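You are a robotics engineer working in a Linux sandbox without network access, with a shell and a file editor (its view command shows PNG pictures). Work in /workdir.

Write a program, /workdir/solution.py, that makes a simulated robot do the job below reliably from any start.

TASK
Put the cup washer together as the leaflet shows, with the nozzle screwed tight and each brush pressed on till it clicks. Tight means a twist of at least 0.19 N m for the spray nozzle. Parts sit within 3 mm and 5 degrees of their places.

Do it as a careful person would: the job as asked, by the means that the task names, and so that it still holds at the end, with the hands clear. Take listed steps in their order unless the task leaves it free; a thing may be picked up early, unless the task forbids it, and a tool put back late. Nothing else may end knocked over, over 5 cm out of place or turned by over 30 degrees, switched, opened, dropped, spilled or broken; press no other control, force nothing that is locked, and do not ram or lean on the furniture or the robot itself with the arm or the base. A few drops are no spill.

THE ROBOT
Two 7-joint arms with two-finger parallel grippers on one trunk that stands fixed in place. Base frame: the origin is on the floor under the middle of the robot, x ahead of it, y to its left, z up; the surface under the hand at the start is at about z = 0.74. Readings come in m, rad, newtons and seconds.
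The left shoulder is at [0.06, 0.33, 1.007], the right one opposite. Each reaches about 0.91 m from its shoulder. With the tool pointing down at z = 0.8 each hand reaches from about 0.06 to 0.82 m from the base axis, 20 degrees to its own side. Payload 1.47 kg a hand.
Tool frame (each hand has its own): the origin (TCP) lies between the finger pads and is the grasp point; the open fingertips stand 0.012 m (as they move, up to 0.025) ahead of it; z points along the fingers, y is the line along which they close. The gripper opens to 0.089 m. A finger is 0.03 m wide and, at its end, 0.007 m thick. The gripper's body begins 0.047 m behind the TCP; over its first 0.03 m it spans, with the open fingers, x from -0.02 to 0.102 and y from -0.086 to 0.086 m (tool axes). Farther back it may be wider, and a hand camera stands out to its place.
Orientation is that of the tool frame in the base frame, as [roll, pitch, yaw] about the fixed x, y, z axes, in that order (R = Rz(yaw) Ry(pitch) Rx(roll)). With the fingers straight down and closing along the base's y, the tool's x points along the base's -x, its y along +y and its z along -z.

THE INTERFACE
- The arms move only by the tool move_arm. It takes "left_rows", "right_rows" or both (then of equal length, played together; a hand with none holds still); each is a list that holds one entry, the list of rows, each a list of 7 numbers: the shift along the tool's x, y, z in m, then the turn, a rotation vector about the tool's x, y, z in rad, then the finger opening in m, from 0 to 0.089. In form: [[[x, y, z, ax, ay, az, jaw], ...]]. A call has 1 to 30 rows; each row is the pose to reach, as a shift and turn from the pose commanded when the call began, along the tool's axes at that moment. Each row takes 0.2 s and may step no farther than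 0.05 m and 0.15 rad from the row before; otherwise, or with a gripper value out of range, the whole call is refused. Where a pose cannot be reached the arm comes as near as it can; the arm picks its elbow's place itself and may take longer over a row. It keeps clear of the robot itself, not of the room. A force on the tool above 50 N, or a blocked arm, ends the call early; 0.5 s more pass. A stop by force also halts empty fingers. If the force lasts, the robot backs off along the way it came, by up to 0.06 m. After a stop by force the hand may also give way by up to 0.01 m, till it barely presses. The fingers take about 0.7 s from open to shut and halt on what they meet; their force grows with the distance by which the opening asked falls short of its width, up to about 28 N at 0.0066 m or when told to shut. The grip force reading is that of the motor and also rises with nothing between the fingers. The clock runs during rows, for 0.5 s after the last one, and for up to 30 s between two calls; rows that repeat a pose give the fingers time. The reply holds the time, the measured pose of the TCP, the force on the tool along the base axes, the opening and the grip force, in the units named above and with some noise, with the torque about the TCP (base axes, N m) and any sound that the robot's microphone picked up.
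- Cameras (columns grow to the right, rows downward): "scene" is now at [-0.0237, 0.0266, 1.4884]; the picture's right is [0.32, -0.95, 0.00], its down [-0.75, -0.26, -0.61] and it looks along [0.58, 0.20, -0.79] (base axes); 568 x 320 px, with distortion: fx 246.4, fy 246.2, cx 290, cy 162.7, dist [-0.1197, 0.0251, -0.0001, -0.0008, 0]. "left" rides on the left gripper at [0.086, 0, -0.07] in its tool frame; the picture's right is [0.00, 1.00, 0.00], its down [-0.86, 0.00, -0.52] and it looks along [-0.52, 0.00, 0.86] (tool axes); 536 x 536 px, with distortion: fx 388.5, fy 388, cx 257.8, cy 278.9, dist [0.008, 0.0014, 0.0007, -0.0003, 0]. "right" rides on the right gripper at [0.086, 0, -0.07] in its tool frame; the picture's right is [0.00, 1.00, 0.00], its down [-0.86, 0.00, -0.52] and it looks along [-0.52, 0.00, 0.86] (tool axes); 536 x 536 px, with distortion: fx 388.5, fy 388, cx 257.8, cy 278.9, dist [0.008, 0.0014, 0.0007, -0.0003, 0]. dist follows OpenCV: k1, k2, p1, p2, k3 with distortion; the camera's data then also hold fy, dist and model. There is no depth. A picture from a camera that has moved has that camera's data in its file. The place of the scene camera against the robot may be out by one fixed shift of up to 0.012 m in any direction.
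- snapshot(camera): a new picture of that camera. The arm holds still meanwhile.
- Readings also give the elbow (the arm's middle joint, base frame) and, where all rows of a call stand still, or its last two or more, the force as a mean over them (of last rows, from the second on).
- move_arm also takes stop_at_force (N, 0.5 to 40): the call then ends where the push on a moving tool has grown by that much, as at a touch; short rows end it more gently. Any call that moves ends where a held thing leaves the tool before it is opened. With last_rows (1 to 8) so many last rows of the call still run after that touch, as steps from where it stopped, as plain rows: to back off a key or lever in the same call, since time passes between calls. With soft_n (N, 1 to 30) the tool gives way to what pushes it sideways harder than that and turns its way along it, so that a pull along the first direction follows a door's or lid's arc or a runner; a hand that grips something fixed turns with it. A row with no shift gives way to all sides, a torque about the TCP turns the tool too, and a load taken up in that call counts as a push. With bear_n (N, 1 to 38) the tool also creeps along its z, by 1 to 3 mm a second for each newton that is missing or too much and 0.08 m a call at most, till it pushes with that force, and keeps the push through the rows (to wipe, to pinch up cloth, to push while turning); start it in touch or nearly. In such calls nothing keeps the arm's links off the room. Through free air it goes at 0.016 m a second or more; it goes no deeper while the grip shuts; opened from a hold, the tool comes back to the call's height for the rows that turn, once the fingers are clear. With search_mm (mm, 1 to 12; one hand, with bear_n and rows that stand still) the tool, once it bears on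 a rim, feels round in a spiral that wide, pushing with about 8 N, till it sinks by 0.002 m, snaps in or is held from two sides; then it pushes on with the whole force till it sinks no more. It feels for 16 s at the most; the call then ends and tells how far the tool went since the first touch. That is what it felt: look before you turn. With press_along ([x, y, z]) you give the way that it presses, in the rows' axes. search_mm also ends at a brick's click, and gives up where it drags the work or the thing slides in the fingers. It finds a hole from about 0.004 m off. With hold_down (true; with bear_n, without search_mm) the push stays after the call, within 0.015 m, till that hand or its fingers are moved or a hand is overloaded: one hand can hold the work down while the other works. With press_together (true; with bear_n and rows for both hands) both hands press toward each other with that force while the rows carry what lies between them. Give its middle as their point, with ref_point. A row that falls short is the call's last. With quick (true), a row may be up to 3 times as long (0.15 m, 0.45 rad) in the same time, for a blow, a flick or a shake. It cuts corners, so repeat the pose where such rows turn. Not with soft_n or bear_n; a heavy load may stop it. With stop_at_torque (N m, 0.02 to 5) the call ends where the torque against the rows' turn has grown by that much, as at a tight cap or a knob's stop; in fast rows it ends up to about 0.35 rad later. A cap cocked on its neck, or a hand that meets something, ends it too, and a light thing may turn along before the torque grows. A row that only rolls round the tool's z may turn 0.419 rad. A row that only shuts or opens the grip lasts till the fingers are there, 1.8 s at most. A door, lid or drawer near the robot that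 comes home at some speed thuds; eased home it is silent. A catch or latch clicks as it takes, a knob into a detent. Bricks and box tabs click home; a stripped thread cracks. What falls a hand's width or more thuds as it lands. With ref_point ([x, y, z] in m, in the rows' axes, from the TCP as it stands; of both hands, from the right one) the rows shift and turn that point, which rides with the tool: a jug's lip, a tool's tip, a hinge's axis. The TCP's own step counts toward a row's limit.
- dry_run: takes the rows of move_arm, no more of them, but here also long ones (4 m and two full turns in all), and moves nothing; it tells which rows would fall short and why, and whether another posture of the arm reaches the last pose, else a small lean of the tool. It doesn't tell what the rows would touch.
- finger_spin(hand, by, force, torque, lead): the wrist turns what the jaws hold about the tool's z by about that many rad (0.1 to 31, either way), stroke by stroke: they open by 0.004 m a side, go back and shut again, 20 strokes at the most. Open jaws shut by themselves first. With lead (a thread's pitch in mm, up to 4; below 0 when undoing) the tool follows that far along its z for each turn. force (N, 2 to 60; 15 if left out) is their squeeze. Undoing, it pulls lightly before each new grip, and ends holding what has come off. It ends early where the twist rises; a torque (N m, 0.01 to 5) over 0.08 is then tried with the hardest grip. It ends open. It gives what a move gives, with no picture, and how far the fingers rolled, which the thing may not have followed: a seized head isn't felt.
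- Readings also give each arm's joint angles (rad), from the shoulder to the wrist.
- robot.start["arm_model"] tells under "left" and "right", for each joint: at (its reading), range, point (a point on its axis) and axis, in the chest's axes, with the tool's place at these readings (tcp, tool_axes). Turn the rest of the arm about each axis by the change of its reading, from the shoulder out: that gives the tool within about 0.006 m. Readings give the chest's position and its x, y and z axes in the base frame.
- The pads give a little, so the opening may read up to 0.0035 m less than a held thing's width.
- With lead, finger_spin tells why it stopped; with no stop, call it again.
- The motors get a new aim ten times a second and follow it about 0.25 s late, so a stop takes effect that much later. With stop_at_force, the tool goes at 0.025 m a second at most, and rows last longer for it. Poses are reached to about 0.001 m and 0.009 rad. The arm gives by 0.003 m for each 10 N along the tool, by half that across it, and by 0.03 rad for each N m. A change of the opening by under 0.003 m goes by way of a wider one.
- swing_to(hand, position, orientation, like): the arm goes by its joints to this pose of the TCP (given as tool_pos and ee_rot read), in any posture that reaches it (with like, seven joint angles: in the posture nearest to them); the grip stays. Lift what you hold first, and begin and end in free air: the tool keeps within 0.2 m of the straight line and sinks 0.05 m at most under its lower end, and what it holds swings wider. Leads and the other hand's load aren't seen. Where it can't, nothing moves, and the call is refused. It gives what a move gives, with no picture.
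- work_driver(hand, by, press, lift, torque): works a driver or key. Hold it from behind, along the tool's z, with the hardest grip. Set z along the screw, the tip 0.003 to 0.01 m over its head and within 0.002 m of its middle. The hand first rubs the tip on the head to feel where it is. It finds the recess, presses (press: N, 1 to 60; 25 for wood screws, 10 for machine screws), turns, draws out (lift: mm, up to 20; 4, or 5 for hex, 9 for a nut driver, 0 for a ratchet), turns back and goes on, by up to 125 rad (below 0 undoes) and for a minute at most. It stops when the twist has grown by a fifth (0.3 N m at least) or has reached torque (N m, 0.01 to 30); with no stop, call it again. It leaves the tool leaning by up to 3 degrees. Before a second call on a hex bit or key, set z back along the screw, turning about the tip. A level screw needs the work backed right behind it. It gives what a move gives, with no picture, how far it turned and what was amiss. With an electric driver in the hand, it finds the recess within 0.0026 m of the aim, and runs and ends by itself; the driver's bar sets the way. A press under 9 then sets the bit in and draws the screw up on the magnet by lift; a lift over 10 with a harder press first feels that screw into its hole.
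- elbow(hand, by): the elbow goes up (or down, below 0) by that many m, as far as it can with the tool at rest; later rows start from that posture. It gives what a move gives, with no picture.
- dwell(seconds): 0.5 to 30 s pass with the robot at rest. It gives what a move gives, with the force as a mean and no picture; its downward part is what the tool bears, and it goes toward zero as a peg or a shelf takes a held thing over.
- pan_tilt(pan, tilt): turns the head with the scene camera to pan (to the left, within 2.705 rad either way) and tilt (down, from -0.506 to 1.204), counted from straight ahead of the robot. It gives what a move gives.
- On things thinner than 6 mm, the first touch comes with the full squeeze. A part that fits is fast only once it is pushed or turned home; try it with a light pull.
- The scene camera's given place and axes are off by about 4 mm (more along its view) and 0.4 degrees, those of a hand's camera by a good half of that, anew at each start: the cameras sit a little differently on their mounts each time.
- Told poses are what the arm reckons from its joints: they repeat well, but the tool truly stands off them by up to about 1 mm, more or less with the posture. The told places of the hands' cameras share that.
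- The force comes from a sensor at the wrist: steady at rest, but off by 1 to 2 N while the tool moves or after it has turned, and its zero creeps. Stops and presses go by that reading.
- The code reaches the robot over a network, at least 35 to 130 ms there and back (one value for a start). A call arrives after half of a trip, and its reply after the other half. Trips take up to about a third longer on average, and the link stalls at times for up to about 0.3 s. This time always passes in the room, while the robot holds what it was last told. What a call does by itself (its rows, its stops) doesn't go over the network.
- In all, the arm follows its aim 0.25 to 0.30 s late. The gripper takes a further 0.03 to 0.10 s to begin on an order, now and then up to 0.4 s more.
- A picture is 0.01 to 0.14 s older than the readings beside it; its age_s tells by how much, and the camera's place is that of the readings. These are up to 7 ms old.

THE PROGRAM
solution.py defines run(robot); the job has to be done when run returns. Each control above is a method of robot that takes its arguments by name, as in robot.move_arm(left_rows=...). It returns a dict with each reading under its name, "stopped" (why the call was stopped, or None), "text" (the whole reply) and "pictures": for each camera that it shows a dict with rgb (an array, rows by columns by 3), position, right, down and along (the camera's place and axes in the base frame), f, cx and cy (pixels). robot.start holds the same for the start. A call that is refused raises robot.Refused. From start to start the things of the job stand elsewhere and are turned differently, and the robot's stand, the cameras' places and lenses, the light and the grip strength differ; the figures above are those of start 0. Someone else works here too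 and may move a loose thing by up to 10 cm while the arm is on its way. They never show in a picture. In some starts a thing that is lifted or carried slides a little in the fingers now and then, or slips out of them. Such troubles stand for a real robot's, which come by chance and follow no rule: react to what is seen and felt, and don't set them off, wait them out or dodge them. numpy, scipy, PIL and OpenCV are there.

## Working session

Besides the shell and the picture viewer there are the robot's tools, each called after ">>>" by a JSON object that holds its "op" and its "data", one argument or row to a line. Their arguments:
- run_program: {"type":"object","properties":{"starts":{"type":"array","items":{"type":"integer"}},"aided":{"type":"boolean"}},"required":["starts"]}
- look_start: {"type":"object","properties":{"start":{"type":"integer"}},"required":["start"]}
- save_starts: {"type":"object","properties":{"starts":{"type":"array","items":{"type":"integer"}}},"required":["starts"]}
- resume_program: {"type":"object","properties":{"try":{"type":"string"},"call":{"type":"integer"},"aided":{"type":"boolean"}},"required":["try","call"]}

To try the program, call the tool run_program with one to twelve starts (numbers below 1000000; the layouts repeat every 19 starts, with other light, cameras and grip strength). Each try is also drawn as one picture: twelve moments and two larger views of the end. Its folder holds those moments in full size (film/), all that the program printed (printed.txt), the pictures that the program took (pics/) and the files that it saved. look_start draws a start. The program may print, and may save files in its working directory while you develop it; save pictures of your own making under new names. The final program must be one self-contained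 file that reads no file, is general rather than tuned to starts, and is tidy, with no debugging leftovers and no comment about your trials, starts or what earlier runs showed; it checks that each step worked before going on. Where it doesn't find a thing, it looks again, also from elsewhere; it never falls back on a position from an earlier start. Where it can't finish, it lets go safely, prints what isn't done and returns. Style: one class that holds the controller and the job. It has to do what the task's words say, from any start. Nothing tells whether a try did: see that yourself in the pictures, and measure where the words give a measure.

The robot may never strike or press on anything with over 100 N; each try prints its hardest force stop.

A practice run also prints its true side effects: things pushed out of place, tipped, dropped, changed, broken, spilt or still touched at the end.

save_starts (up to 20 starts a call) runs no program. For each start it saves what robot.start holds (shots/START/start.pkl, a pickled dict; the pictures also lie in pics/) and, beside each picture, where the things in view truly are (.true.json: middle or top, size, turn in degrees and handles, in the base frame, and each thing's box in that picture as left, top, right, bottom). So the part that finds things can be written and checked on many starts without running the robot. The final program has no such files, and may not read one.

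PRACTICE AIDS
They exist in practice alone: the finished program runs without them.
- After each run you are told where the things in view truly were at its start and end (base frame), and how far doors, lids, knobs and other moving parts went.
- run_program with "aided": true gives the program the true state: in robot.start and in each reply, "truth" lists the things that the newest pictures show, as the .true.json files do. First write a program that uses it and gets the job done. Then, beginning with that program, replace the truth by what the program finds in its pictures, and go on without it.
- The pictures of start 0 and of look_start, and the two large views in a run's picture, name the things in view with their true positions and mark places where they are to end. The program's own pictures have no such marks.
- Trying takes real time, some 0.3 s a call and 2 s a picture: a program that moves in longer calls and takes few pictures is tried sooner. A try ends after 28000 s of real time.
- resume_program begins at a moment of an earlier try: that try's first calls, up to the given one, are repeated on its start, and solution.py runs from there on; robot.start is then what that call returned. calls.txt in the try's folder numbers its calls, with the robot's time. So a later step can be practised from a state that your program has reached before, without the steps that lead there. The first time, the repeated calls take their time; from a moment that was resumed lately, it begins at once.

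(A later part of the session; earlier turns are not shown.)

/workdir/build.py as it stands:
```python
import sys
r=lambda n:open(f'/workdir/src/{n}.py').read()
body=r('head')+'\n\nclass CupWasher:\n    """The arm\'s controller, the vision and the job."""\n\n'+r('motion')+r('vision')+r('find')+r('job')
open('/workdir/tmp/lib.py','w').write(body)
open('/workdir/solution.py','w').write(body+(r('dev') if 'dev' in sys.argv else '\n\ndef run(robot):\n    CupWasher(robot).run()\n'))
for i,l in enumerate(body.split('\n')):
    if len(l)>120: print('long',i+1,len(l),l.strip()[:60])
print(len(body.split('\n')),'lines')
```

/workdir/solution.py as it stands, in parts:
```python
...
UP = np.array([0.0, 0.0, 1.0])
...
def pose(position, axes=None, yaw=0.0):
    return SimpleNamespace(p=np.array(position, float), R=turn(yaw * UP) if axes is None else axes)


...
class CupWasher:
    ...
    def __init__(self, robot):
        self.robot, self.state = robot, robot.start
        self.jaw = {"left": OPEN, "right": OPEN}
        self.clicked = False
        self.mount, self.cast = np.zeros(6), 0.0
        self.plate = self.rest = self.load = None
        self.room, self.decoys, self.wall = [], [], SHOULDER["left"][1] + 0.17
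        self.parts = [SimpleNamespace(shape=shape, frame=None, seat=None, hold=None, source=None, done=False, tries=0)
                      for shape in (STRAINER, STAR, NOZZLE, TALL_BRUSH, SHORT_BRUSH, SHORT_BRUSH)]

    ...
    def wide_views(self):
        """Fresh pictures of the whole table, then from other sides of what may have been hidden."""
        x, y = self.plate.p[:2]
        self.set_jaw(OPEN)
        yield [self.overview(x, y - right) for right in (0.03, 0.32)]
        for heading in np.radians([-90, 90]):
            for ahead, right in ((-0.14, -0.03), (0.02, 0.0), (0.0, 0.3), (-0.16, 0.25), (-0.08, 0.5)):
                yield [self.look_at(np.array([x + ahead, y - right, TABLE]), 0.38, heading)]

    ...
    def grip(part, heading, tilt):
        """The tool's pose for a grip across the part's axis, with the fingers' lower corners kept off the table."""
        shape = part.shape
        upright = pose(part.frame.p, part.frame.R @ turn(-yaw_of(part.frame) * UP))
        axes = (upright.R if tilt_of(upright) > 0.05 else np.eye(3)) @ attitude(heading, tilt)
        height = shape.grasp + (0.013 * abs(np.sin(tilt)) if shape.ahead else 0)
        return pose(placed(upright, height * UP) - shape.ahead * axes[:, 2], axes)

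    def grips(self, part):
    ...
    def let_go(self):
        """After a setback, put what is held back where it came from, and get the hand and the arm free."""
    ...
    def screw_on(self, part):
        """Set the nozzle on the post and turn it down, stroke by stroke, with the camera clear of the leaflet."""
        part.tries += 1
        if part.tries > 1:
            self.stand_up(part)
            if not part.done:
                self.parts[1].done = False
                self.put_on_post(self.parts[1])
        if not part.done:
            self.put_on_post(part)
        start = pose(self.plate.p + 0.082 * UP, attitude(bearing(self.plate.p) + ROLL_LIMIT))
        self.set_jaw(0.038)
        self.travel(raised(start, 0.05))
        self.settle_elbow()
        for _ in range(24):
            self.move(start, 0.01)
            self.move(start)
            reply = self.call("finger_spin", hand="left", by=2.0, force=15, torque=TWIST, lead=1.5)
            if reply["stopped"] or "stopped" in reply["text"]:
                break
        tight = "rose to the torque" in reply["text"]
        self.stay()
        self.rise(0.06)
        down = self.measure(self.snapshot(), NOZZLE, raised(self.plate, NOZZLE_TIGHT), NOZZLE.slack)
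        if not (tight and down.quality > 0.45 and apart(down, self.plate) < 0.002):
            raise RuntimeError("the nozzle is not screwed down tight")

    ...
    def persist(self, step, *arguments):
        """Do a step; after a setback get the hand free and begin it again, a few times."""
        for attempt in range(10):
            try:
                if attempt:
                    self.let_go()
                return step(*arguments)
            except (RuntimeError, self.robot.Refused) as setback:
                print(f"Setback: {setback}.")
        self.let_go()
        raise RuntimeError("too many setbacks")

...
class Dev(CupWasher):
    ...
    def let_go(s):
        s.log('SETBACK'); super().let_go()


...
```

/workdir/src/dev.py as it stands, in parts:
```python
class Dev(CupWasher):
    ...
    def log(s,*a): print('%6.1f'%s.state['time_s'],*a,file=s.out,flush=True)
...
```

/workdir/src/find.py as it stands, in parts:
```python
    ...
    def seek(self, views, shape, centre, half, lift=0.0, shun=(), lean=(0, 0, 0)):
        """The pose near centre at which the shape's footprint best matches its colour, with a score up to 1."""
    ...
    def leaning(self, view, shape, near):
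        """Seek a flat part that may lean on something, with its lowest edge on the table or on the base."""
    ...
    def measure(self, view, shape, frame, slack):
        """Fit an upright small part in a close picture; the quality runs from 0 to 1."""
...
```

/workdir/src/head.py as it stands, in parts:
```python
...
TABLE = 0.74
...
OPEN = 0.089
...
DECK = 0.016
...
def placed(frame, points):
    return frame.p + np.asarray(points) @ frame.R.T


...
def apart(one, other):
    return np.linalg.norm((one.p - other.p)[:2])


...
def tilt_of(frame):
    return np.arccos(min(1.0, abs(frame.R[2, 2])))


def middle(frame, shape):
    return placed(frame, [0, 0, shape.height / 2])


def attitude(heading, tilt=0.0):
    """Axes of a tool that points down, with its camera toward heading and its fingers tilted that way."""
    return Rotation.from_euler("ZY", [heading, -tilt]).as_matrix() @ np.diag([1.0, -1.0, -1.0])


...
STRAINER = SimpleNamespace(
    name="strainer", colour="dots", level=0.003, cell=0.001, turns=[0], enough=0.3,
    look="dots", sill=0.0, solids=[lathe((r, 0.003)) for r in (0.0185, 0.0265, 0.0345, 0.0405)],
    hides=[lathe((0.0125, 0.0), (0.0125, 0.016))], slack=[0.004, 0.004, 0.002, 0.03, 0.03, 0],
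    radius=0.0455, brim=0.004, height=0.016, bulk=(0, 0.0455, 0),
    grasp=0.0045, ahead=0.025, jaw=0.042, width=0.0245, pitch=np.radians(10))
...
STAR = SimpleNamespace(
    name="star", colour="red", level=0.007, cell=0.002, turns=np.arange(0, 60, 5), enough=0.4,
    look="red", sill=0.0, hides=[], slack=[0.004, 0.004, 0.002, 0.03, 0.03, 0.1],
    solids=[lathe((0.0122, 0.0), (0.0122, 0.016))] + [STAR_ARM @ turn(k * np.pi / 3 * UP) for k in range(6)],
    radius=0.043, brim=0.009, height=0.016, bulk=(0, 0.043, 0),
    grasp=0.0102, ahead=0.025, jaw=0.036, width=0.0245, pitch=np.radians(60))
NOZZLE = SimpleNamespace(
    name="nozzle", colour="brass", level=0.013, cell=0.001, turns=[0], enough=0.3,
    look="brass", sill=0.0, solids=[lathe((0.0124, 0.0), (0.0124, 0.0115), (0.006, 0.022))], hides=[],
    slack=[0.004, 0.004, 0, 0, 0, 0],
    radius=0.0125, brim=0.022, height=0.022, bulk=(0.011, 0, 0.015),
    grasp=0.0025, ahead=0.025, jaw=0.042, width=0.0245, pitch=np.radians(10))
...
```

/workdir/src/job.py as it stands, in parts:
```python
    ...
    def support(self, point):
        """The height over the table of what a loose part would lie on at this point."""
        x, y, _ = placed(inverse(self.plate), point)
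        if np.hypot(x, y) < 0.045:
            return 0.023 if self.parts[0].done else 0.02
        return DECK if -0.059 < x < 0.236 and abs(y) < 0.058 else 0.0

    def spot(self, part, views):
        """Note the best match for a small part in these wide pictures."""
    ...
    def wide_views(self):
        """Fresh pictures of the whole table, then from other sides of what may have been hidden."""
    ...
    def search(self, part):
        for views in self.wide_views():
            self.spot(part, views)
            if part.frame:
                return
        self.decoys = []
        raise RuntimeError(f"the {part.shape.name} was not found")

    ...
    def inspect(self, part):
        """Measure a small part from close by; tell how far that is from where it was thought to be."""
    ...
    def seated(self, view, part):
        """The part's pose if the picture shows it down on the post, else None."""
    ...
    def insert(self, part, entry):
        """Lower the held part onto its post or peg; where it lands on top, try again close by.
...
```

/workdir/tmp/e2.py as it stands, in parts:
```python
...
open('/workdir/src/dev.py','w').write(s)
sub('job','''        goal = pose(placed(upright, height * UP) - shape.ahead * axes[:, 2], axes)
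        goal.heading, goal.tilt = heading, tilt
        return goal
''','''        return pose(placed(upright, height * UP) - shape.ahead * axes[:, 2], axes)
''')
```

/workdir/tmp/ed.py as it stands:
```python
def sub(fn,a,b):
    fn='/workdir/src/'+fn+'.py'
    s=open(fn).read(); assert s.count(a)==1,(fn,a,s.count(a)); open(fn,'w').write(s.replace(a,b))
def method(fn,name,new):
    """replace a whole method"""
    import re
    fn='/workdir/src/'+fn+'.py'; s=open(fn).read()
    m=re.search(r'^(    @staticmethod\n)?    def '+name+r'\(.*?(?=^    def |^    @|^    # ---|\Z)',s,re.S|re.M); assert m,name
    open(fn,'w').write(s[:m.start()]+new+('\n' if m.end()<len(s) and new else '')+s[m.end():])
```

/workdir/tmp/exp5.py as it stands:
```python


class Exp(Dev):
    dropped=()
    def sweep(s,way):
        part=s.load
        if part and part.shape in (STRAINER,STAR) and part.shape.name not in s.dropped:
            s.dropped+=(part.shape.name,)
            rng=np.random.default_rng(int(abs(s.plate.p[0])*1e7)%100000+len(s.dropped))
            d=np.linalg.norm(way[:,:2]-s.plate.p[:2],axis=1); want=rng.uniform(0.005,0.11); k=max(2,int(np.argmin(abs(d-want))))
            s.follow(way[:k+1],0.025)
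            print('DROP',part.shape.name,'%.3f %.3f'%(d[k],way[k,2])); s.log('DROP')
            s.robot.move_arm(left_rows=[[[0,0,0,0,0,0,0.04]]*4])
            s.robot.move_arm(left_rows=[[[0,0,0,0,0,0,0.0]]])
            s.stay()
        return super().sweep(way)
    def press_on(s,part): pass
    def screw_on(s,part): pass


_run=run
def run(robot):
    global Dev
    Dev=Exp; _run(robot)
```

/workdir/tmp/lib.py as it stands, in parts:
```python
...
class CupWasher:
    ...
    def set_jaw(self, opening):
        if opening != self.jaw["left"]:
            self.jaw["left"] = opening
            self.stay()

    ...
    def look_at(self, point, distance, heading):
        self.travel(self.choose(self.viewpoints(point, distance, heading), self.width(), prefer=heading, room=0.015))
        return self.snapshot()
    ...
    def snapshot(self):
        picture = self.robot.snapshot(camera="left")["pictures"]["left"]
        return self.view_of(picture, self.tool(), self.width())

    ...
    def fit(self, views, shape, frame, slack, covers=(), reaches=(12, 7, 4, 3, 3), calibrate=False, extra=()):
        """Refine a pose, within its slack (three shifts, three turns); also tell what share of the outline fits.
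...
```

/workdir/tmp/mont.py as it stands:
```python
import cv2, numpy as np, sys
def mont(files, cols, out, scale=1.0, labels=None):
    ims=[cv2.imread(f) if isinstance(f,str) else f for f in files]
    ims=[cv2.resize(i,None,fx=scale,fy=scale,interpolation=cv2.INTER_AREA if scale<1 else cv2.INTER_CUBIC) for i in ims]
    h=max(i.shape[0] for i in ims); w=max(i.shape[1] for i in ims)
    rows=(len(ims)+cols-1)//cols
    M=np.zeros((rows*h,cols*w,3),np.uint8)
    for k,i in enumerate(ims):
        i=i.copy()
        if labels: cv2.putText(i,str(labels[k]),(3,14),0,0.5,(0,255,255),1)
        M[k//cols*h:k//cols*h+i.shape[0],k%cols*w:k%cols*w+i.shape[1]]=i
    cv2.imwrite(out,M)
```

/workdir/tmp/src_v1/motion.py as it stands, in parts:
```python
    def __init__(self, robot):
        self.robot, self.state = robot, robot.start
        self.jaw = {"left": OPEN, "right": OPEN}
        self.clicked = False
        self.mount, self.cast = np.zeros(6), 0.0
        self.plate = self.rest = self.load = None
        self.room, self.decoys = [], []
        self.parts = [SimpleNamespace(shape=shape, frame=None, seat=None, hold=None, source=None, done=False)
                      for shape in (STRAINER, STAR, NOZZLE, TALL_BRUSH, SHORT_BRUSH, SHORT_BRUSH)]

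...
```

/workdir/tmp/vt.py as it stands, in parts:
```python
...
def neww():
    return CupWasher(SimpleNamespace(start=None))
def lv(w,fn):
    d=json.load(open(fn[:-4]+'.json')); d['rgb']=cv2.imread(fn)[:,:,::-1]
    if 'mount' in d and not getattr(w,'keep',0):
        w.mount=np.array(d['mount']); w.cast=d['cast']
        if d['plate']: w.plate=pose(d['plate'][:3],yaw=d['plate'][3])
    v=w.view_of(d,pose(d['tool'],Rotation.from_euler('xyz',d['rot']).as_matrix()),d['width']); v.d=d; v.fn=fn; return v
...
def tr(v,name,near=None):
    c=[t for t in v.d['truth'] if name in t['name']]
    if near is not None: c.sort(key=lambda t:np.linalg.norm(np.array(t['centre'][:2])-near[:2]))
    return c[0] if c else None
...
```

```bash
cd /workdir && cat > tmp/e50.py <<'EOF'
import sys; sys.path.insert(0,'/workdir/tmp')
from ed import *
method('find','leaning','''    def leaning(self, view, shape, near):
        """Fit a flat part that may lean on something, its lowest edge on the table or the base; None if none fits."""
        def attempt(half, floor, tilt, heading):
            return self.seek([view], shape, near, half, floor + shape.radius * np.sin(tilt), self.decoys,
                             tilt * attitude(heading)[:, 0])

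        leans = [(0, 0), *np.radians(list(product((12, 24), range(0, 360, 30))))]
        for half, floors in ((0.14, [0.0]), (0.08, [0.0, 0.02])):
            found = max((attempt(half, floor, *lean) for floor in floors for lean in leans), key=lambda f: f.score)
            near = found.p
        for _ in range(2):
            found = self.measure(view, shape, found, np.array(shape.slack) * [1, 1, 3, 4, 4, 1])
        return found if found.quality > 0.7 and tilt_of(found) < 0.58 else None
''')
method('job','search','''    def search(self, part):
        """Look for a small part: from close by along the base if it may have fallen against that, then all over."""
        self.set_jaw(OPEN)
        if part.tries > 1 and part.shape is not NOZZLE:
            for x, side in ((0, 1), (0.15, 1), (0.15, -1), (0, -1)):
                near = placed(self.plate, [x, 0, DECK])
                part.frame = self.leaning(self.look_at(near, 0.22, side * np.pi / 2), part.shape, near)
                if part.frame:
                    return
        for views in self.wide_views():
            self.spot(part, views)
            if part.frame:
                return
        self.decoys = []
        raise RuntimeError(f"the {part.shape.name} was not found")
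''')
method('job','inspect','''    def inspect(self, part):
        """Measure a small part from close by; tell how far that is from where it was thought to be."""
        view, shape, before = self.snapshot(), part.shape, part.frame
        if apart(before, part.seat) < 0.05:
            part.frame = self.seated(view, part)
            if part.frame:
                return 0.0
        found = self.seek([view], shape, before.p, 0.14, before.p[2] - TABLE, self.decoys)
        found = self.seek([view], shape, found.p, 0.08, self.support(found.p), self.decoys)
        fits = [self.measure(view, shape, found, shape.slack)] if found.score > shape.enough else []
        if part.tries > 1 and shape is not NOZZLE:
            fits.append(self.leaning(view, shape, before.p))
        part.frame = max((fit for fit in fits if fit and fit.quality > 0.45), default=None,
                         key=lambda fit: fit.quality + 0.2 * (fit is not fits[0] and tilt_of(fit) > 0.07))
        if not part.frame and found.score > shape.enough:
            if apart(found, before) > 0.015:
                part.frame = found
            else:
                self.decoys.append(found.p)
        return apart(part.frame, before) if part.frame else np.inf
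''')
EOF
python tmp/e50.py; python build.py dev; cat > tmp/t40.py <<'EOF'
from vt import *
import re,time
from multiprocessing import Pool
jobs=[]
for s,name in [(0,'strainer'),(3,'strainer'),(7,'strainer'),(11,'strainer'),(16,'strainer'),(18,'star'),(15,'star'),(4,'strainer')]:
    r=f'/workdir/runs/022_start{s}'; L=open(r+'/log.txt').read().split('DROP')[-1]
    P=re.findall(r'pic (\d+) (\w+)',L)
    for k,n in P[:8 if s not in (15,4) else 3]: jobs.append((s,name,'%s/d%03d_%s.png'%(r,int(k),n)))
def one(j):
    s,name,f=j; w=neww(); v=lv(w,f); t=tr(v,name); sh=STRAINER if name=='strainer' else STAR
    if not t: return f'{s} {f[-26:]} unseen'
    c=np.array(t['centre']); t0=time.time(); m=w.leaning(v,sh,c+[0.05,-0.03,0]); dt=time.time()-t0
    D=lambda f:'%s T%.0f q%.2f'%(np.round((middle(f,sh)-c)*1000).astype(int),np.degrees(tilt_of(f)),f.quality) if f else None
    g=w.seek([v],sh,c+[0.05,-0.03,0],0.14,0.0); g=w.seek([v],sh,g.p,0.08,w.support(g.p)); l=w.measure(v,sh,g,sh.slack)
    return f'{s} {f[-26:]} d%.2f true {t["tilt"]} lean {D(m)} %.1fs | level s%.2f {D(l)}'%(np.linalg.norm(v.place-c),dt,g.score)
for r in Pool(2).map(one,jobs): print(r)
EOF
cd tmp && python t40.py
```

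```text
1334 lines
0 /d014_strainer_inspect.png d0.19 true 23 lean [-1  0  0] T22 q0.96 1.7s | level s0.28 [ -5  -4 -19] T3 q0.36
0 d015_strainer_overview.png d0.46 true 23 lean None 1.6s | level s0.27 [ 81 -51   4] T0 q0.17
0 d016_strainer_overview.png d0.59 true 23 lean None 1.5s | level s0.11 [  69 -191    0] T0 q0.05
0 /d017_strainer_look_at.png d0.38 true 23 lean None 1.6s | level s0.23 [ 81 -66   1] T0 q0.19
0 /d018_strainer_look_at.png d0.41 true 23 lean None 1.7s | level s0.25 [ 61 -57   4] T1 q0.24
0 /d019_strainer_look_at.png d0.64 true 23 lean None 1.6s | level s0.19 [  37 -151    2] T3 q0.26
0 /d020_strainer_look_at.png d0.60 true 23 lean None 1.6s | level s0.17 [ -39 -154  -16] T0 q0.21
0 /d021_strainer_look_at.png d0.81 true 23 lean None 1.9s | level s0.14 [  31 -136    3] T1 q0.32
3 /d013_strainer_inspect.png d0.19 true 24 lean [ 1 -1  0] T24 q0.81 2.1s | level s0.23 [ 68 -54 -17] T3 q0.31
3 d014_strainer_overview.png d0.46 true 24 lean None 1.2s | level s0.36 [ -1   3 -18] T0 q0.23
3 d015_strainer_overview.png d0.57 true 24 lean None 1.5s | level s0.22 [ -62 -128  -18] T0 q0.18
3 /d016_strainer_inspect.png d0.18 true 24 lean [ 0 -1  0] T24 q0.86 1.6s | level s0.32 [-12   1   0] T1 q0.23
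3 /d017_strainer_inspect.png d0.24 true 24 lean [ 0  1 -1] T24 q0.77 1.3s | level s0.26 [-13   9 -18] T1 q0.31
3 d018_strainer_overview.png d0.46 true 24 lean None 1.1s | level s0.36 [ -1   3 -18] T0 q0.23
3 d019_strainer_overview.png d0.57 true 24 lean None 1.2s | level s0.20 [ -62 -128  -18] T0 q0.18
3 /d020_strainer_inspect.png d0.18 true 24 lean [0 0 0] T24 q0.87 1.4s | level s0.35 [-12   1   0] T1 q0.25
7 d013_strainer_overview.png d0.46 true 22 lean None 1.2s | level s0.34 [ -3   3 -16] T0 q0.12
7 d014_strainer_overview.png d0.56 true 22 lean None 1.4s | level s0.20 [   0 -201  -16] T0 q0.12
7 /d015_strainer_inspect.png d0.18 true 22 lean [-1  1  1] T22 q0.82 1.5s | level s0.27 [-11  -4 -17] T2 q0.32
7 d016_strainer_overview.png d0.46 true 22 lean None 1.6s | level s0.30 [ -3   3 -16] T0 q0.10
7 d017_strainer_overview.png d0.56 true 22 lean None 1.5s | level s0.20 [  -2 -201  -16] T0 q0.14
7 /d018_strainer_look_at.png d0.35 true 22 lean None 1.7s | level s0.24 [ -49 -199  -16] T0 q0.25
7 /d019_strainer_look_at.png d0.38 true 22 lean None 1.7s | level s0.29 [  15 -155  -16] T0 q0.19
7 /d020_strainer_look_at.png d0.58 true 22 lean None 1.4s | level s0.16 [ 71 -92   0] T1 q0.18
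11 /d014_strainer_inspect.png d0.22 true 22 lean None 1.4s | level s0.21 [ -21 -108  -16] T1 q0.10
11 d015_strainer_overview.png d0.46 true 22 lean None 1.5s | level s0.36 [ -3   3 -16] T0 q0.23
11 d016_strainer_overview.png d0.57 true 22 lean None 1.1s | level s0.20 [ -49 -103  -16] T0 q0.12
11 /d017_strainer_inspect.png d0.18 true 22 lean [-2  0  0] T22 q0.94 1.2s | level s0.27 [-11   4 -16] T1 q0.39
11 d018_strainer_overview.png d0.46 true 22 lean None 1.6s | level s0.36 [ -3   3 -16] T0 q0.25
11 d019_strainer_overview.png d0.57 true 22 lean None 1.0s | level s0.17 [ -51 -106  -16] T0 q0.12
11 /d020_strainer_inspect.png d0.17 true 22 lean [-1  0  0] T22 q0.93 1.1s | level s0.28 [-11   4 -16] T1 q0.36
11 d021_strainer_overview.png d0.46 true 22 lean None 1.2s | level s0.37 [ -4   3 -16] T0 q0.26
16 /d015_strainer_inspect.png d0.19 true 12 lean [-1  0  1] T12 q0.95 1.1s | level s0.36 [-2  0 -3] T9 q0.80
16 /d016_strainer_inspect.png d0.19 true 12 lean [0 0 1] T12 q0.97 1.1s | level s0.39 [-2  0 -3] T9 q0.83
16 /d017_strainer_inspect.png d0.15 true 12 lean [-1  0  1] T12 q0.89 1.2s | level s0.29 [ 22   5 -11] T2 q0.32
16 d018_strainer_overview.png d0.47 true 12 lean None 1.1s | level s0.62 [ 0  2 -9] T1 q0.36
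16 d019_strainer_overview.png d0.59 true 12 lean None 1.0s | level s0.19 [ -48 -208   -9] T0 q0.14
16 /d020_strainer_inspect.png d0.18 true 12 lean [-1  0  1] T12 q0.96 1.3s | level s0.38 [-2  0 -3] T10 q0.84
16 /d021_strainer_inspect.png d0.15 true 12 lean [-1 -1  1] T12 q0.89 1.6s | level s0.28 [ 28  -2 -11] T0 q0.30
16 d022_strainer_overview.png d0.47 true 12 lean None 1.1s | level s0.64 [-1  2 -9] T1 q0.36
18 rt18/d027_star_inspect.png d0.22 true 26 lean [1 0 1] T26 q0.98 2.7s | level s0.77 [ -1  -3 -15] T7 q0.22
18 rt18/d028_star_inspect.png d0.20 true 26 lean [ 0  0 -1] T26 q0.95 3.5s | level s0.78 [ -4  -1 -14] T17 q0.47
18 rt18/d029_star_inspect.png d0.16 true 26 lean [ 0  0 -1] T26 q0.94 2.8s | level s0.69 [-3  0 -7] T23 q0.65
18 rt18/d030_star_inspect.png d0.19 true 26 lean [ 0  0 -1] T26 q0.94 3.4s | level s0.76 [ -4   0 -12] T20 q0.53
18 rt18/d031_star_inspect.png d0.15 true 26 lean [0 0 0] T26 q0.94 3.5s | level s0.69 [-3  0 -7] T23 q0.68
18 rt18/d032_star_inspect.png d0.19 true 26 lean [ 0  0 -1] T26 q0.91 3.4s | level s0.77 [ -4  -1 -12] T19 q0.51
18 rt18/d033_star_inspect.png d0.15 true 26 lean [ 0  0 -1] T26 q0.93 3.9s | level s0.69 [-3  0 -7] T23 q0.68
18 rt18/d034_star_inspect.png d0.19 true 26 lean [ 0  0 -1] T25 q0.92 3.4s | level s0.77 [ -4  -1 -13] T19 q0.45
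15 rt15/d028_star_inspect.png d0.22 true 180 lean [ 1 -1 10] T0 q0.90 3.6s | level s0.97 [0 0 8] T0 q0.89
15 rt15/d029_star_inspect.png d0.20 true 180 lean [ 1 -1 10] T1 q0.93 3.5s | level s0.97 [0 0 9] T1 q0.95
15 rt15/d030_star_inspect.png d0.16 true 180 lean [ 0 -1 10] T0 q0.81 3.7s | level s0.95 [0 0 9] T0 q0.81
4 /d014_strainer_inspect.png d0.25 true 173 lean None 1.5s | level s0.25 [ 65 -72  19] T3 q0.40
4 d015_strainer_overview.png d0.48 true 173 lean None 1.9s | level s0.26 [ 88 -62  19] T0 q0.17
4 d016_strainer_overview.png d0.60 true 173 lean None 1.8s | level s0.23 [ 161 -206   15] T0 q0.14
```

```bash
cd /workdir && cat > tmp/e51.py <<'EOF'
import sys; sys.path.insert(0,'/workdir/tmp')
from ed import *
sub('job','''        part.frame = max((fit for fit in fits if fit and fit.quality > 0.45), default=None,
                         key=lambda fit: fit.quality + 0.2 * (fit is not fits[0] and tilt_of(fit) > 0.07))
''','''        part.frame = max((fit for fit in fits if fit and fit.quality > 0.45), key=lambda fit: fit.quality, default=None)
''')
sub('job','''        if part.tries > 1 and shape is not NOZZLE:
            fits''','''        if self.retrying and shape is not NOZZLE:
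            fits''')
sub('job','if part.tries > 1 and part.shape is not NOZZLE:','if self.retrying and part.shape is not NOZZLE:')
sub('job','''        part.tries += 1
        if part.tries > 1:
''','''        if self.retrying:
''')
sub('job','''            try:
                if attempt:
                    self.let_go()
''','''            self.retrying = attempt > 0
            try:
                if self.retrying:
                    self.let_go()
''')
sub('motion','self.clicked = False\n','self.clicked = self.retrying = False\n')
sub('motion',', done=False, tries=0)',', done=False)')
sub('job','''        return pose(placed(upright, height * UP) - shape.ahead * axes[:, 2], axes)
''','''        goal = pose(placed(upright, height * UP) - shape.ahead * axes[:, 2], axes)
        goal.effort = 1.6 * abs(tilt) + 0.4 * tilt_of(goal)
        return goal
''')
sub('job','''        x, y = self.plate.p[:2]
        self.set_jaw(OPEN)
''','''        x, y = self.plate.p[:2]
        self.set_jaw(OPEN)
''')
EOF
python tmp/e51.py; python build.py dev; cat tmp/exp5.py >> solution.py; grep -n "tries" solution.py
```

```text
1335 lines
```

>>> {"op": "run_program", "data": {
  "starts": [0,3,7,11,16,18,2,6,12,13],
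  "aided": true
}}

```text
start 0: the program ran to its end; ended at 192 s after 117 calls; force stops 0; side effects: none; picture: runs/023_start0/film.png
truly, at the start (base frame, m): round strainer middle [0.466, 0.49, 0.748], turned -27.0 degrees; rinser star middle [0.43, 0.28, 0.748], turned -62.0 degrees; spray nozzle middle [0.404, 0.024, 0.751], turned -69.0 degrees; short brush middle [0.385, 0.128, 0.818], turned 81.0 degrees; tall brush middle [0.559, 0.101, 0.836], turned 81.0 degrees; short brush middle [0.472, 0.115, 0.818], turned 81.0 degrees; brush rest middle [0.472, 0.115, 0.755], turned -99.0 degrees; red line plug middle [0.6, -0.133, 0.748], turned -18.0 degrees; blue line plug middle [0.654, -0.133, 0.748], turned -18.0 degrees; yellow line plug middle [0.708, -0.133, 0.748], turned -18.0 degrees
truly, at the end (base frame, m): round strainer middle [0.575, 0.404, 0.768], turned -30.0 degrees; rinser star middle [0.574, 0.403, 0.784], turned -153.0 degrees; spray nozzle middle [0.404, 0.024, 0.751], turned -69.0 degrees; short brush middle [0.385, 0.128, 0.818], turned 81.0 degrees; tall brush middle [0.559, 0.101, 0.836], turned 81.0 degrees; short brush middle [0.472, 0.115, 0.818], turned 81.0 degrees; brush rest middle [0.472, 0.115, 0.755], turned -99.0 degrees; cup washer leaflet middle [0.814, 0.305, 0.873], turned -107.0 degrees
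DROP strainer 0.052 0.868
Setback: the strainer slipped out of the fingers.
DROP star 0.057 0.867
Setback: the star slipped out of the fingers.
The cup washer is put together.
elbow 0.234 J5 0.44 t 192 pics 28 swings 4 star pecks 4 []

start 3: the program ran to its end; ended at 176 s after 106 calls; force stops 0; side effects: none; picture: runs/023_start3/film.png
truly, at the start (base frame, m): round strainer middle [0.535, 0.443, 0.748], turned 99.0 degrees; rinser star middle [0.516, 0.294, 0.748], turned -66.0 degrees; spray nozzle middle [0.439, 0.46, 0.751], turned 133.0 degrees; short brush middle [0.583, 0.025, 0.818], turned 69.0 degrees; tall brush middle [0.747, -0.039, 0.836], turned 69.0 degrees; short brush middle [0.665, -0.007, 0.818], turned 69.0 degrees; brush rest middle [0.665, -0.007, 0.755], turned -111.0 degrees; red line plug middle [0.7, -0.183, 0.748], turned -18.0 degrees
truly, at the end (base frame, m): round strainer middle [0.675, 0.353, 0.768], turned 79.0 degrees; rinser star middle [0.675, 0.353, 0.784], turned -32.0 degrees; spray nozzle middle [0.439, 0.46, 0.751], turned 133.0 degrees; short brush middle [0.583, 0.025, 0.818], turned 69.0 degrees; tall brush middle [0.747, -0.039, 0.836], turned 69.0 degrees; short brush middle [0.665, -0.007, 0.818], turned 69.0 degrees; cup washer leaflet middle [0.919, 0.295, 0.873], turned -90.0 degrees
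DROP strainer 0.028 0.866
Setback: the strainer slipped out of the fingers.
DROP star 0.067 0.860
Setback: the star slipped out of the fingers.
The cup washer is put together.
elbow 0.195 J5 0.81 t 176 pics 28 swings 8 star pecks 0 []

start 7: the program ran to its end; ended at 202 s after 114 calls; force stops 0; side effects: none; picture: runs/023_start7/film.png
truly, at the start (base frame, m): round strainer middle [0.459, 0.38, 0.748], turned 106.0 degrees; rinser star middle [0.501, 0.201, 0.748], turned 3.0 degrees; spray nozzle middle [0.408, 0.23, 0.751], turned 123.0 degrees; short brush middle [0.531, -0.01, 0.818], turned 110.0 degrees; tall brush middle [0.697, 0.049, 0.836], turned 110.0 degrees; short brush middle [0.614, 0.02, 0.818], turned 110.0 degrees; brush rest middle [0.614, 0.02, 0.755], turned -70.0 degrees; red line plug middle [0.65, -0.183, 0.748], turned -18.0 degrees
truly, at the end (base frame, m): round strainer middle [0.625, 0.354, 0.768], turned 65.0 degrees; rinser star middle [0.625, 0.354, 0.784], turned 30.0 degrees; spray nozzle middle [0.408, 0.23, 0.751], turned 123.0 degrees; short brush middle [0.531, -0.01, 0.818], turned 110.0 degrees; tall brush middle [0.697, 0.049, 0.836], turned 110.0 degrees; short brush middle [0.614, 0.02, 0.818], turned 110.0 degrees; brush rest middle [0.614, 0.02, 0.755], turned -70.0 degrees
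DROP strainer 0.021 0.868
Setback: the strainer slipped out of the fingers.
DROP star 0.079 0.861
Setback: the star slipped out of the fingers.
The cup washer is put together.
elbow 0.193 J5 0.36 t 202 pics 32 swings 7 star pecks 0 []

start 11: the program ran to its end; ended at 5688 s after 2316 calls; force stops 0; side effects: none; picture: runs/023_start11/film.png
truly, at the start (base frame, m): round strainer middle [0.515, 0.404, 0.748], turned -22.0 degrees; rinser star middle [0.485, 0.267, 0.748], turned 67.0 degrees; spray nozzle middle [0.657, 0.065, 0.751], turned 24.0 degrees; short brush middle [0.568, -0.032, 0.818], turned 95.0 degrees; tall brush middle [0.743, -0.016, 0.836], turned 95.0 degrees; short brush middle [0.655, -0.024, 0.818], turned 95.0 degrees; brush rest middle [0.655, -0.024, 0.755], turned -85.0 degrees
truly, at the end (base frame, m): round strainer middle [0.675, 0.354, 0.768], turned -5.0 degrees; rinser star middle [0.656, 0.354, 0.798], turned 39.0 degrees; spray nozzle middle [0.657, 0.065, 0.751], turned 24.0 degrees; short brush middle [0.568, -0.032, 0.818], turned 95.0 degrees; tall brush middle [0.743, -0.016, 0.836], turned 95.0 degrees; short brush middle [0.655, -0.024, 0.818], turned 95.0 degrees; cup washer leaflet middle [0.902, 0.28, 0.873], turned -92.0 degrees
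DROP strainer 0.029 0.865
Setback: the strainer slipped out of the fingers.
DROP star 0.026 0.874
Setback: the star slipped out of the fingers.
Setback: the star slipped out of the fingers.
Setback: the star could not be pinned down.
Setback: the star could not be pinned down.
Setback: the star could not be pinned down.
Setback: the star could not be pinned down.
Setback: the star could not be pinned down.
Setback: the star could not be pinned down.
Setback: the star could not be pinned down.
Setback: the star could not be pinned down.
Gave up: too many setbacks. Not done: put the star on; screw the nozzle tight; press the tall brush on; press the inner short brush on; press the outer short brush on.
elbow 0.179 J5 0.53 t 5687 pics 867 swings 161 star pecks 0 []

start 16: the program ran to its end; ended at 358 s after 192 calls; force stops 0; side effects: none; picture: runs/023_start16/film.png
truly, at the start (base frame, m): round strainer middle [0.531, 0.532, 0.748], turned 2.0 degrees; rinser star middle [0.506, 0.331, 0.748], turned 76.0 degrees; spray nozzle middle [0.451, 0.492, 0.751], turned 88.0 degrees; short brush middle [0.579, 0.056, 0.818], turned 102.0 degrees; tall brush middle [0.751, 0.094, 0.836], turned 102.0 degrees; short brush middle [0.665, 0.075, 0.818], turned 102.0 degrees
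truly, at the end (base frame, m): round strainer middle [0.675, 0.454, 0.768], turned 21.0 degrees; rinser star middle [0.478, 0.356, 0.748], turned 165.0 degrees; spray nozzle middle [0.451, 0.492, 0.751], turned 88.0 degrees; short brush middle [0.579, 0.056, 0.818], turned 102.0 degrees; tall brush middle [0.751, 0.094, 0.836], turned 102.0 degrees; short brush middle [0.665, 0.075, 0.818], turned 102.0 degrees; cup washer leaflet middle [0.877, 0.392, 0.873], turned -96.0 degrees
DROP strainer 0.069 0.853
Setback: the strainer slipped out of the fingers.
DROP star 0.052 0.868
Setback: the star slipped out of the fingers.
Setback: the fingers did not close properly on the star.
Setback: the fingers did not close properly on the star.
Setback: the fingers did not close properly on the star.
Setback: the fingers did not close properly on the star.
Setback: the fingers did not close properly on the star.
Setback: the fingers did not close properly on the star.
Setback: the fingers did not close properly on the star.
Setback: the fingers did not close properly on the star.
Setback: the fingers did not close properly on the star.
Gave up: too many setbacks. Not done: put the star on; screw the nozzle tight; press the tall brush on; press the inner short brush on; press the outer short brush on.
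elbow 0.264 J5 0.48 t 358 pics 47 swings 7 star pecks 0 []

start 18: the program ran to its end; ended at 182 s after 112 calls; force stops 0; side effects: none; picture: runs/023_start18/film.png
truly, at the start (base frame, m): round strainer middle [0.379, 0.456, 0.748], turned -76.0 degrees; rinser star middle [0.344, 0.285, 0.748], turned 131.0 degrees; spray nozzle middle [0.334, 0.164, 0.751], turned 151.0 degrees; short brush middle [0.375, 0.048, 0.818], turned 64.0 degrees; tall brush middle [0.533, -0.03, 0.836], turned 64.0 degrees; short brush middle [0.454, 0.009, 0.818], turned 64.0 degrees; brush rest middle [0.454, 0.009, 0.755], turned -116.0 degrees; red line plug middle [0.55, -0.183, 0.748], turned -18.0 degrees; blue line plug middle [0.604, -0.183, 0.748], turned -18.0 degrees; yellow line plug middle [0.658, -0.183, 0.748], turned -18.0 degrees; white line plug middle [0.712, -0.183, 0.748], turned -18.0 degrees
truly, at the end (base frame, m): round strainer middle [0.525, 0.353, 0.768], turned -81.0 degrees; rinser star middle [0.526, 0.353, 0.784], turned 89.0 degrees; spray nozzle middle [0.334, 0.164, 0.751], turned 151.0 degrees; short brush middle [0.375, 0.048, 0.818], turned 64.0 degrees; tall brush middle [0.533, -0.03, 0.836], turned 64.0 degrees; short brush middle [0.454, 0.009, 0.818], turned 64.0 degrees; cup washer leaflet middle [0.766, 0.275, 0.873], turned -79.0 degrees; brush rest middle [0.454, 0.009, 0.755], turned -116.0 degrees
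DROP strainer 0.107 0.833
Setback: the strainer slipped out of the fingers.
DROP star 0.096 0.840
Setback: the star slipped out of the fingers.
The cup washer is put together.
elbow 0.210 J5 0.17 t 182 pics 31 swings 7 star pecks 0 []

start 2: the program ran to its end; ended at 205 s after 121 calls; force stops 0; side effects: none; picture: runs/023_start2/film.png
truly, at the start (base frame, m): round strainer middle [0.401, 0.47, 0.748], turned 135.0 degrees; rinser star middle [0.385, 0.245, 0.748], turned 115.0 degrees; spray nozzle middle [0.526, -0.019, 0.751], turned 153.0 degrees; short brush middle [0.436, 0.124, 0.818], turned 78.0 degrees; tall brush middle [0.608, 0.086, 0.836], turned 78.0 degrees; short brush middle [0.522, 0.105, 0.818], turned 78.0 degrees; brush rest middle [0.522, 0.105, 0.755], turned -102.0 degrees; red line plug middle [0.6, -0.133, 0.748], turned -18.0 degrees
truly, at the end (base frame, m): round strainer middle [0.575, 0.403, 0.768], turned 125.0 degrees; rinser star middle [0.575, 0.403, 0.784], turned 90.0 degrees; spray nozzle middle [0.526, -0.019, 0.751], turned 153.0 degrees; short brush middle [0.436, 0.124, 0.818], turned 78.0 degrees; tall brush middle [0.608, 0.086, 0.836], turned 78.0 degrees; short brush middle [0.522, 0.105, 0.818], turned 78.0 degrees; brush rest middle [0.522, 0.105, 0.755], turned -102.0 degrees
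DROP strainer 0.107 0.834
Setback: the strainer slipped out of the fingers.
DROP star 0.041 0.868
Setback: the star slipped out of the fingers.
Setback: the fingers did not close properly on the star.
The cup washer is put together.
elbow 0.234 J5 0.38 t 205 pics 34 swings 6 star pecks 0 []

start 6: the program ran to its end; ended at 549 s after 289 calls; force stops 0; side effects: none; picture: runs/023_start6/film.png
truly, at the start (base frame, m): round strainer middle [0.423, 0.481, 0.748], turned 73.0 degrees; rinser star middle [0.519, 0.255, 0.748], turned -5.0 degrees; spray nozzle middle [0.419, 0.253, 0.751], turned 69.0 degrees; short brush middle [0.429, 0.074, 0.818], turned 95.0 degrees; tall brush middle [0.604, 0.088, 0.836], turned 95.0 degrees; short brush middle [0.516, 0.081, 0.818], turned 95.0 degrees; brush rest middle [0.516, 0.081, 0.755], turned -85.0 degrees; red line plug middle [0.65, -0.133, 0.748], turned -18.0 degrees; blue line plug middle [0.704, -0.133, 0.748], turned -18.0 degrees; yellow line plug middle [0.758, -0.133, 0.748], turned -18.0 degrees; white line plug middle [0.812, -0.133, 0.748], turned -18.0 degrees
truly, at the end (base frame, m): round strainer middle [0.626, 0.403, 0.768], turned 77.0 degrees; rinser star middle [0.625, 0.403, 0.784], turned -30.0 degrees; spray nozzle middle [0.419, 0.253, 0.751], turned 69.0 degrees; short brush middle [0.429, 0.074, 0.818], turned 95.0 degrees; tall brush middle [0.604, 0.088, 0.836], turned 95.0 degrees; short brush middle [0.516, 0.081, 0.818], turned 95.0 degrees; cup washer leaflet middle [0.847, 0.329, 0.873], turned -79.0 degrees; brush rest middle [0.516, 0.081, 0.755], turned -85.0 degrees
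DROP strainer 0.070 0.859
Setback: the strainer slipped out of the fingers.
Setback: the strainer could not be pinned down.
Setback: the strainer was not found.
Setback: the strainer slipped out of the fingers.
DROP star 0.059 0.864
Setback: the star slipped out of the fingers.
Setback: the star is not seated on the post.
The cup washer is put together.
elbow 0.223 J5 0.61 t 549 pics 95 swings 12 star pecks 0 []

start 12: the program ran to its end; ended at 238 s after 133 calls; force stops 0; side effects: none; picture: runs/023_start12/film.png
truly, at the start (base frame, m): round strainer middle [0.387, 0.377, 0.748], turned 65.0 degrees; rinser star middle [0.455, 0.213, 0.748], turned -25.0 degrees; spray nozzle middle [0.367, 0.173, 0.751], turned -92.0 degrees; short brush middle [0.426, 0.076, 0.818], turned 76.0 degrees; tall brush middle [0.597, 0.034, 0.836], turned 76.0 degrees; short brush middle [0.511, 0.055, 0.818], turned 76.0 degrees; brush rest middle [0.511, 0.055, 0.755], turned -104.0 degrees; red line plug middle [0.6, -0.183, 0.748], turned -18.0 degrees; blue line plug middle [0.654, -0.183, 0.748], turned -18.0 degrees; yellow line plug middle [0.708, -0.183, 0.748], turned -18.0 degrees; cup washer leaflet middle [0.79, 0.282, 0.873], turned -99.0 degrees
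truly, at the end (base frame, m): round strainer middle [0.575, 0.354, 0.768], turned 26.0 degrees; rinser star middle [0.575, 0.353, 0.784], turned -30.0 degrees; spray nozzle middle [0.367, 0.173, 0.751], turned -92.0 degrees; short brush middle [0.426, 0.076, 0.818], turned 76.0 degrees; tall brush middle [0.597, 0.034, 0.836], turned 76.0 degrees; short brush middle [0.511, 0.055, 0.818], turned 76.0 degrees; cup washer leaflet middle [0.79, 0.282, 0.873], turned -99.0 degrees; brush rest middle [0.511, 0.055, 0.755], turned -104.0 degrees
Setback: the strainer slipped out of the fingers.
DROP strainer 0.062 0.859
Setback: the strainer slipped out of the fingers.
DROP star 0.042 0.869
Setback: the star slipped out of the fingers.
The cup washer is put together.
elbow 0.178 J5 0.33 t 238 pics 36 swings 11 star pecks 0 []

start 13: the program ran to its end; ended at 182 s after 103 calls; force stops 0; side effects: none; picture: runs/023_start13/film.png
truly, at the start (base frame, m): round strainer middle [0.456, 0.526, 0.748], turned 45.0 degrees; rinser star middle [0.467, 0.299, 0.748], turned -57.0 degrees; spray nozzle middle [0.543, 0.203, 0.751], turned -99.0 degrees; short brush middle [0.41, 0.078, 0.818], turned 79.0 degrees; tall brush middle [0.583, 0.045, 0.836], turned 79.0 degrees; short brush middle [0.497, 0.061, 0.818], turned 79.0 degrees; brush rest middle [0.497, 0.061, 0.755], turned -101.0 degrees; red line plug middle [0.65, -0.133, 0.748], turned -18.0 degrees
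truly, at the end (base frame, m): round strainer middle [0.625, 0.403, 0.768], turned 29.0 degrees; rinser star middle [0.625, 0.404, 0.784], turned -90.0 degrees; spray nozzle middle [0.543, 0.203, 0.751], turned -99.0 degrees; short brush middle [0.41, 0.078, 0.818], turned 79.0 degrees; tall brush middle [0.583, 0.045, 0.836], turned 79.0 degrees; short brush middle [0.497, 0.061, 0.818], turned 79.0 degrees; cup washer leaflet middle [0.87, 0.263, 0.873], turned -103.0 degrees; brush rest middle [0.497, 0.061, 0.755], turned -101.0 degrees
DROP strainer 0.052 0.862
Setback: the strainer slipped out of the fingers.
DROP star 0.109 0.841
Setback: the star slipped out of the fingers.
The cup washer is put together.
elbow 0.209 J5 0.69 t 182 pics 29 swings 3 star pecks 0 []
```

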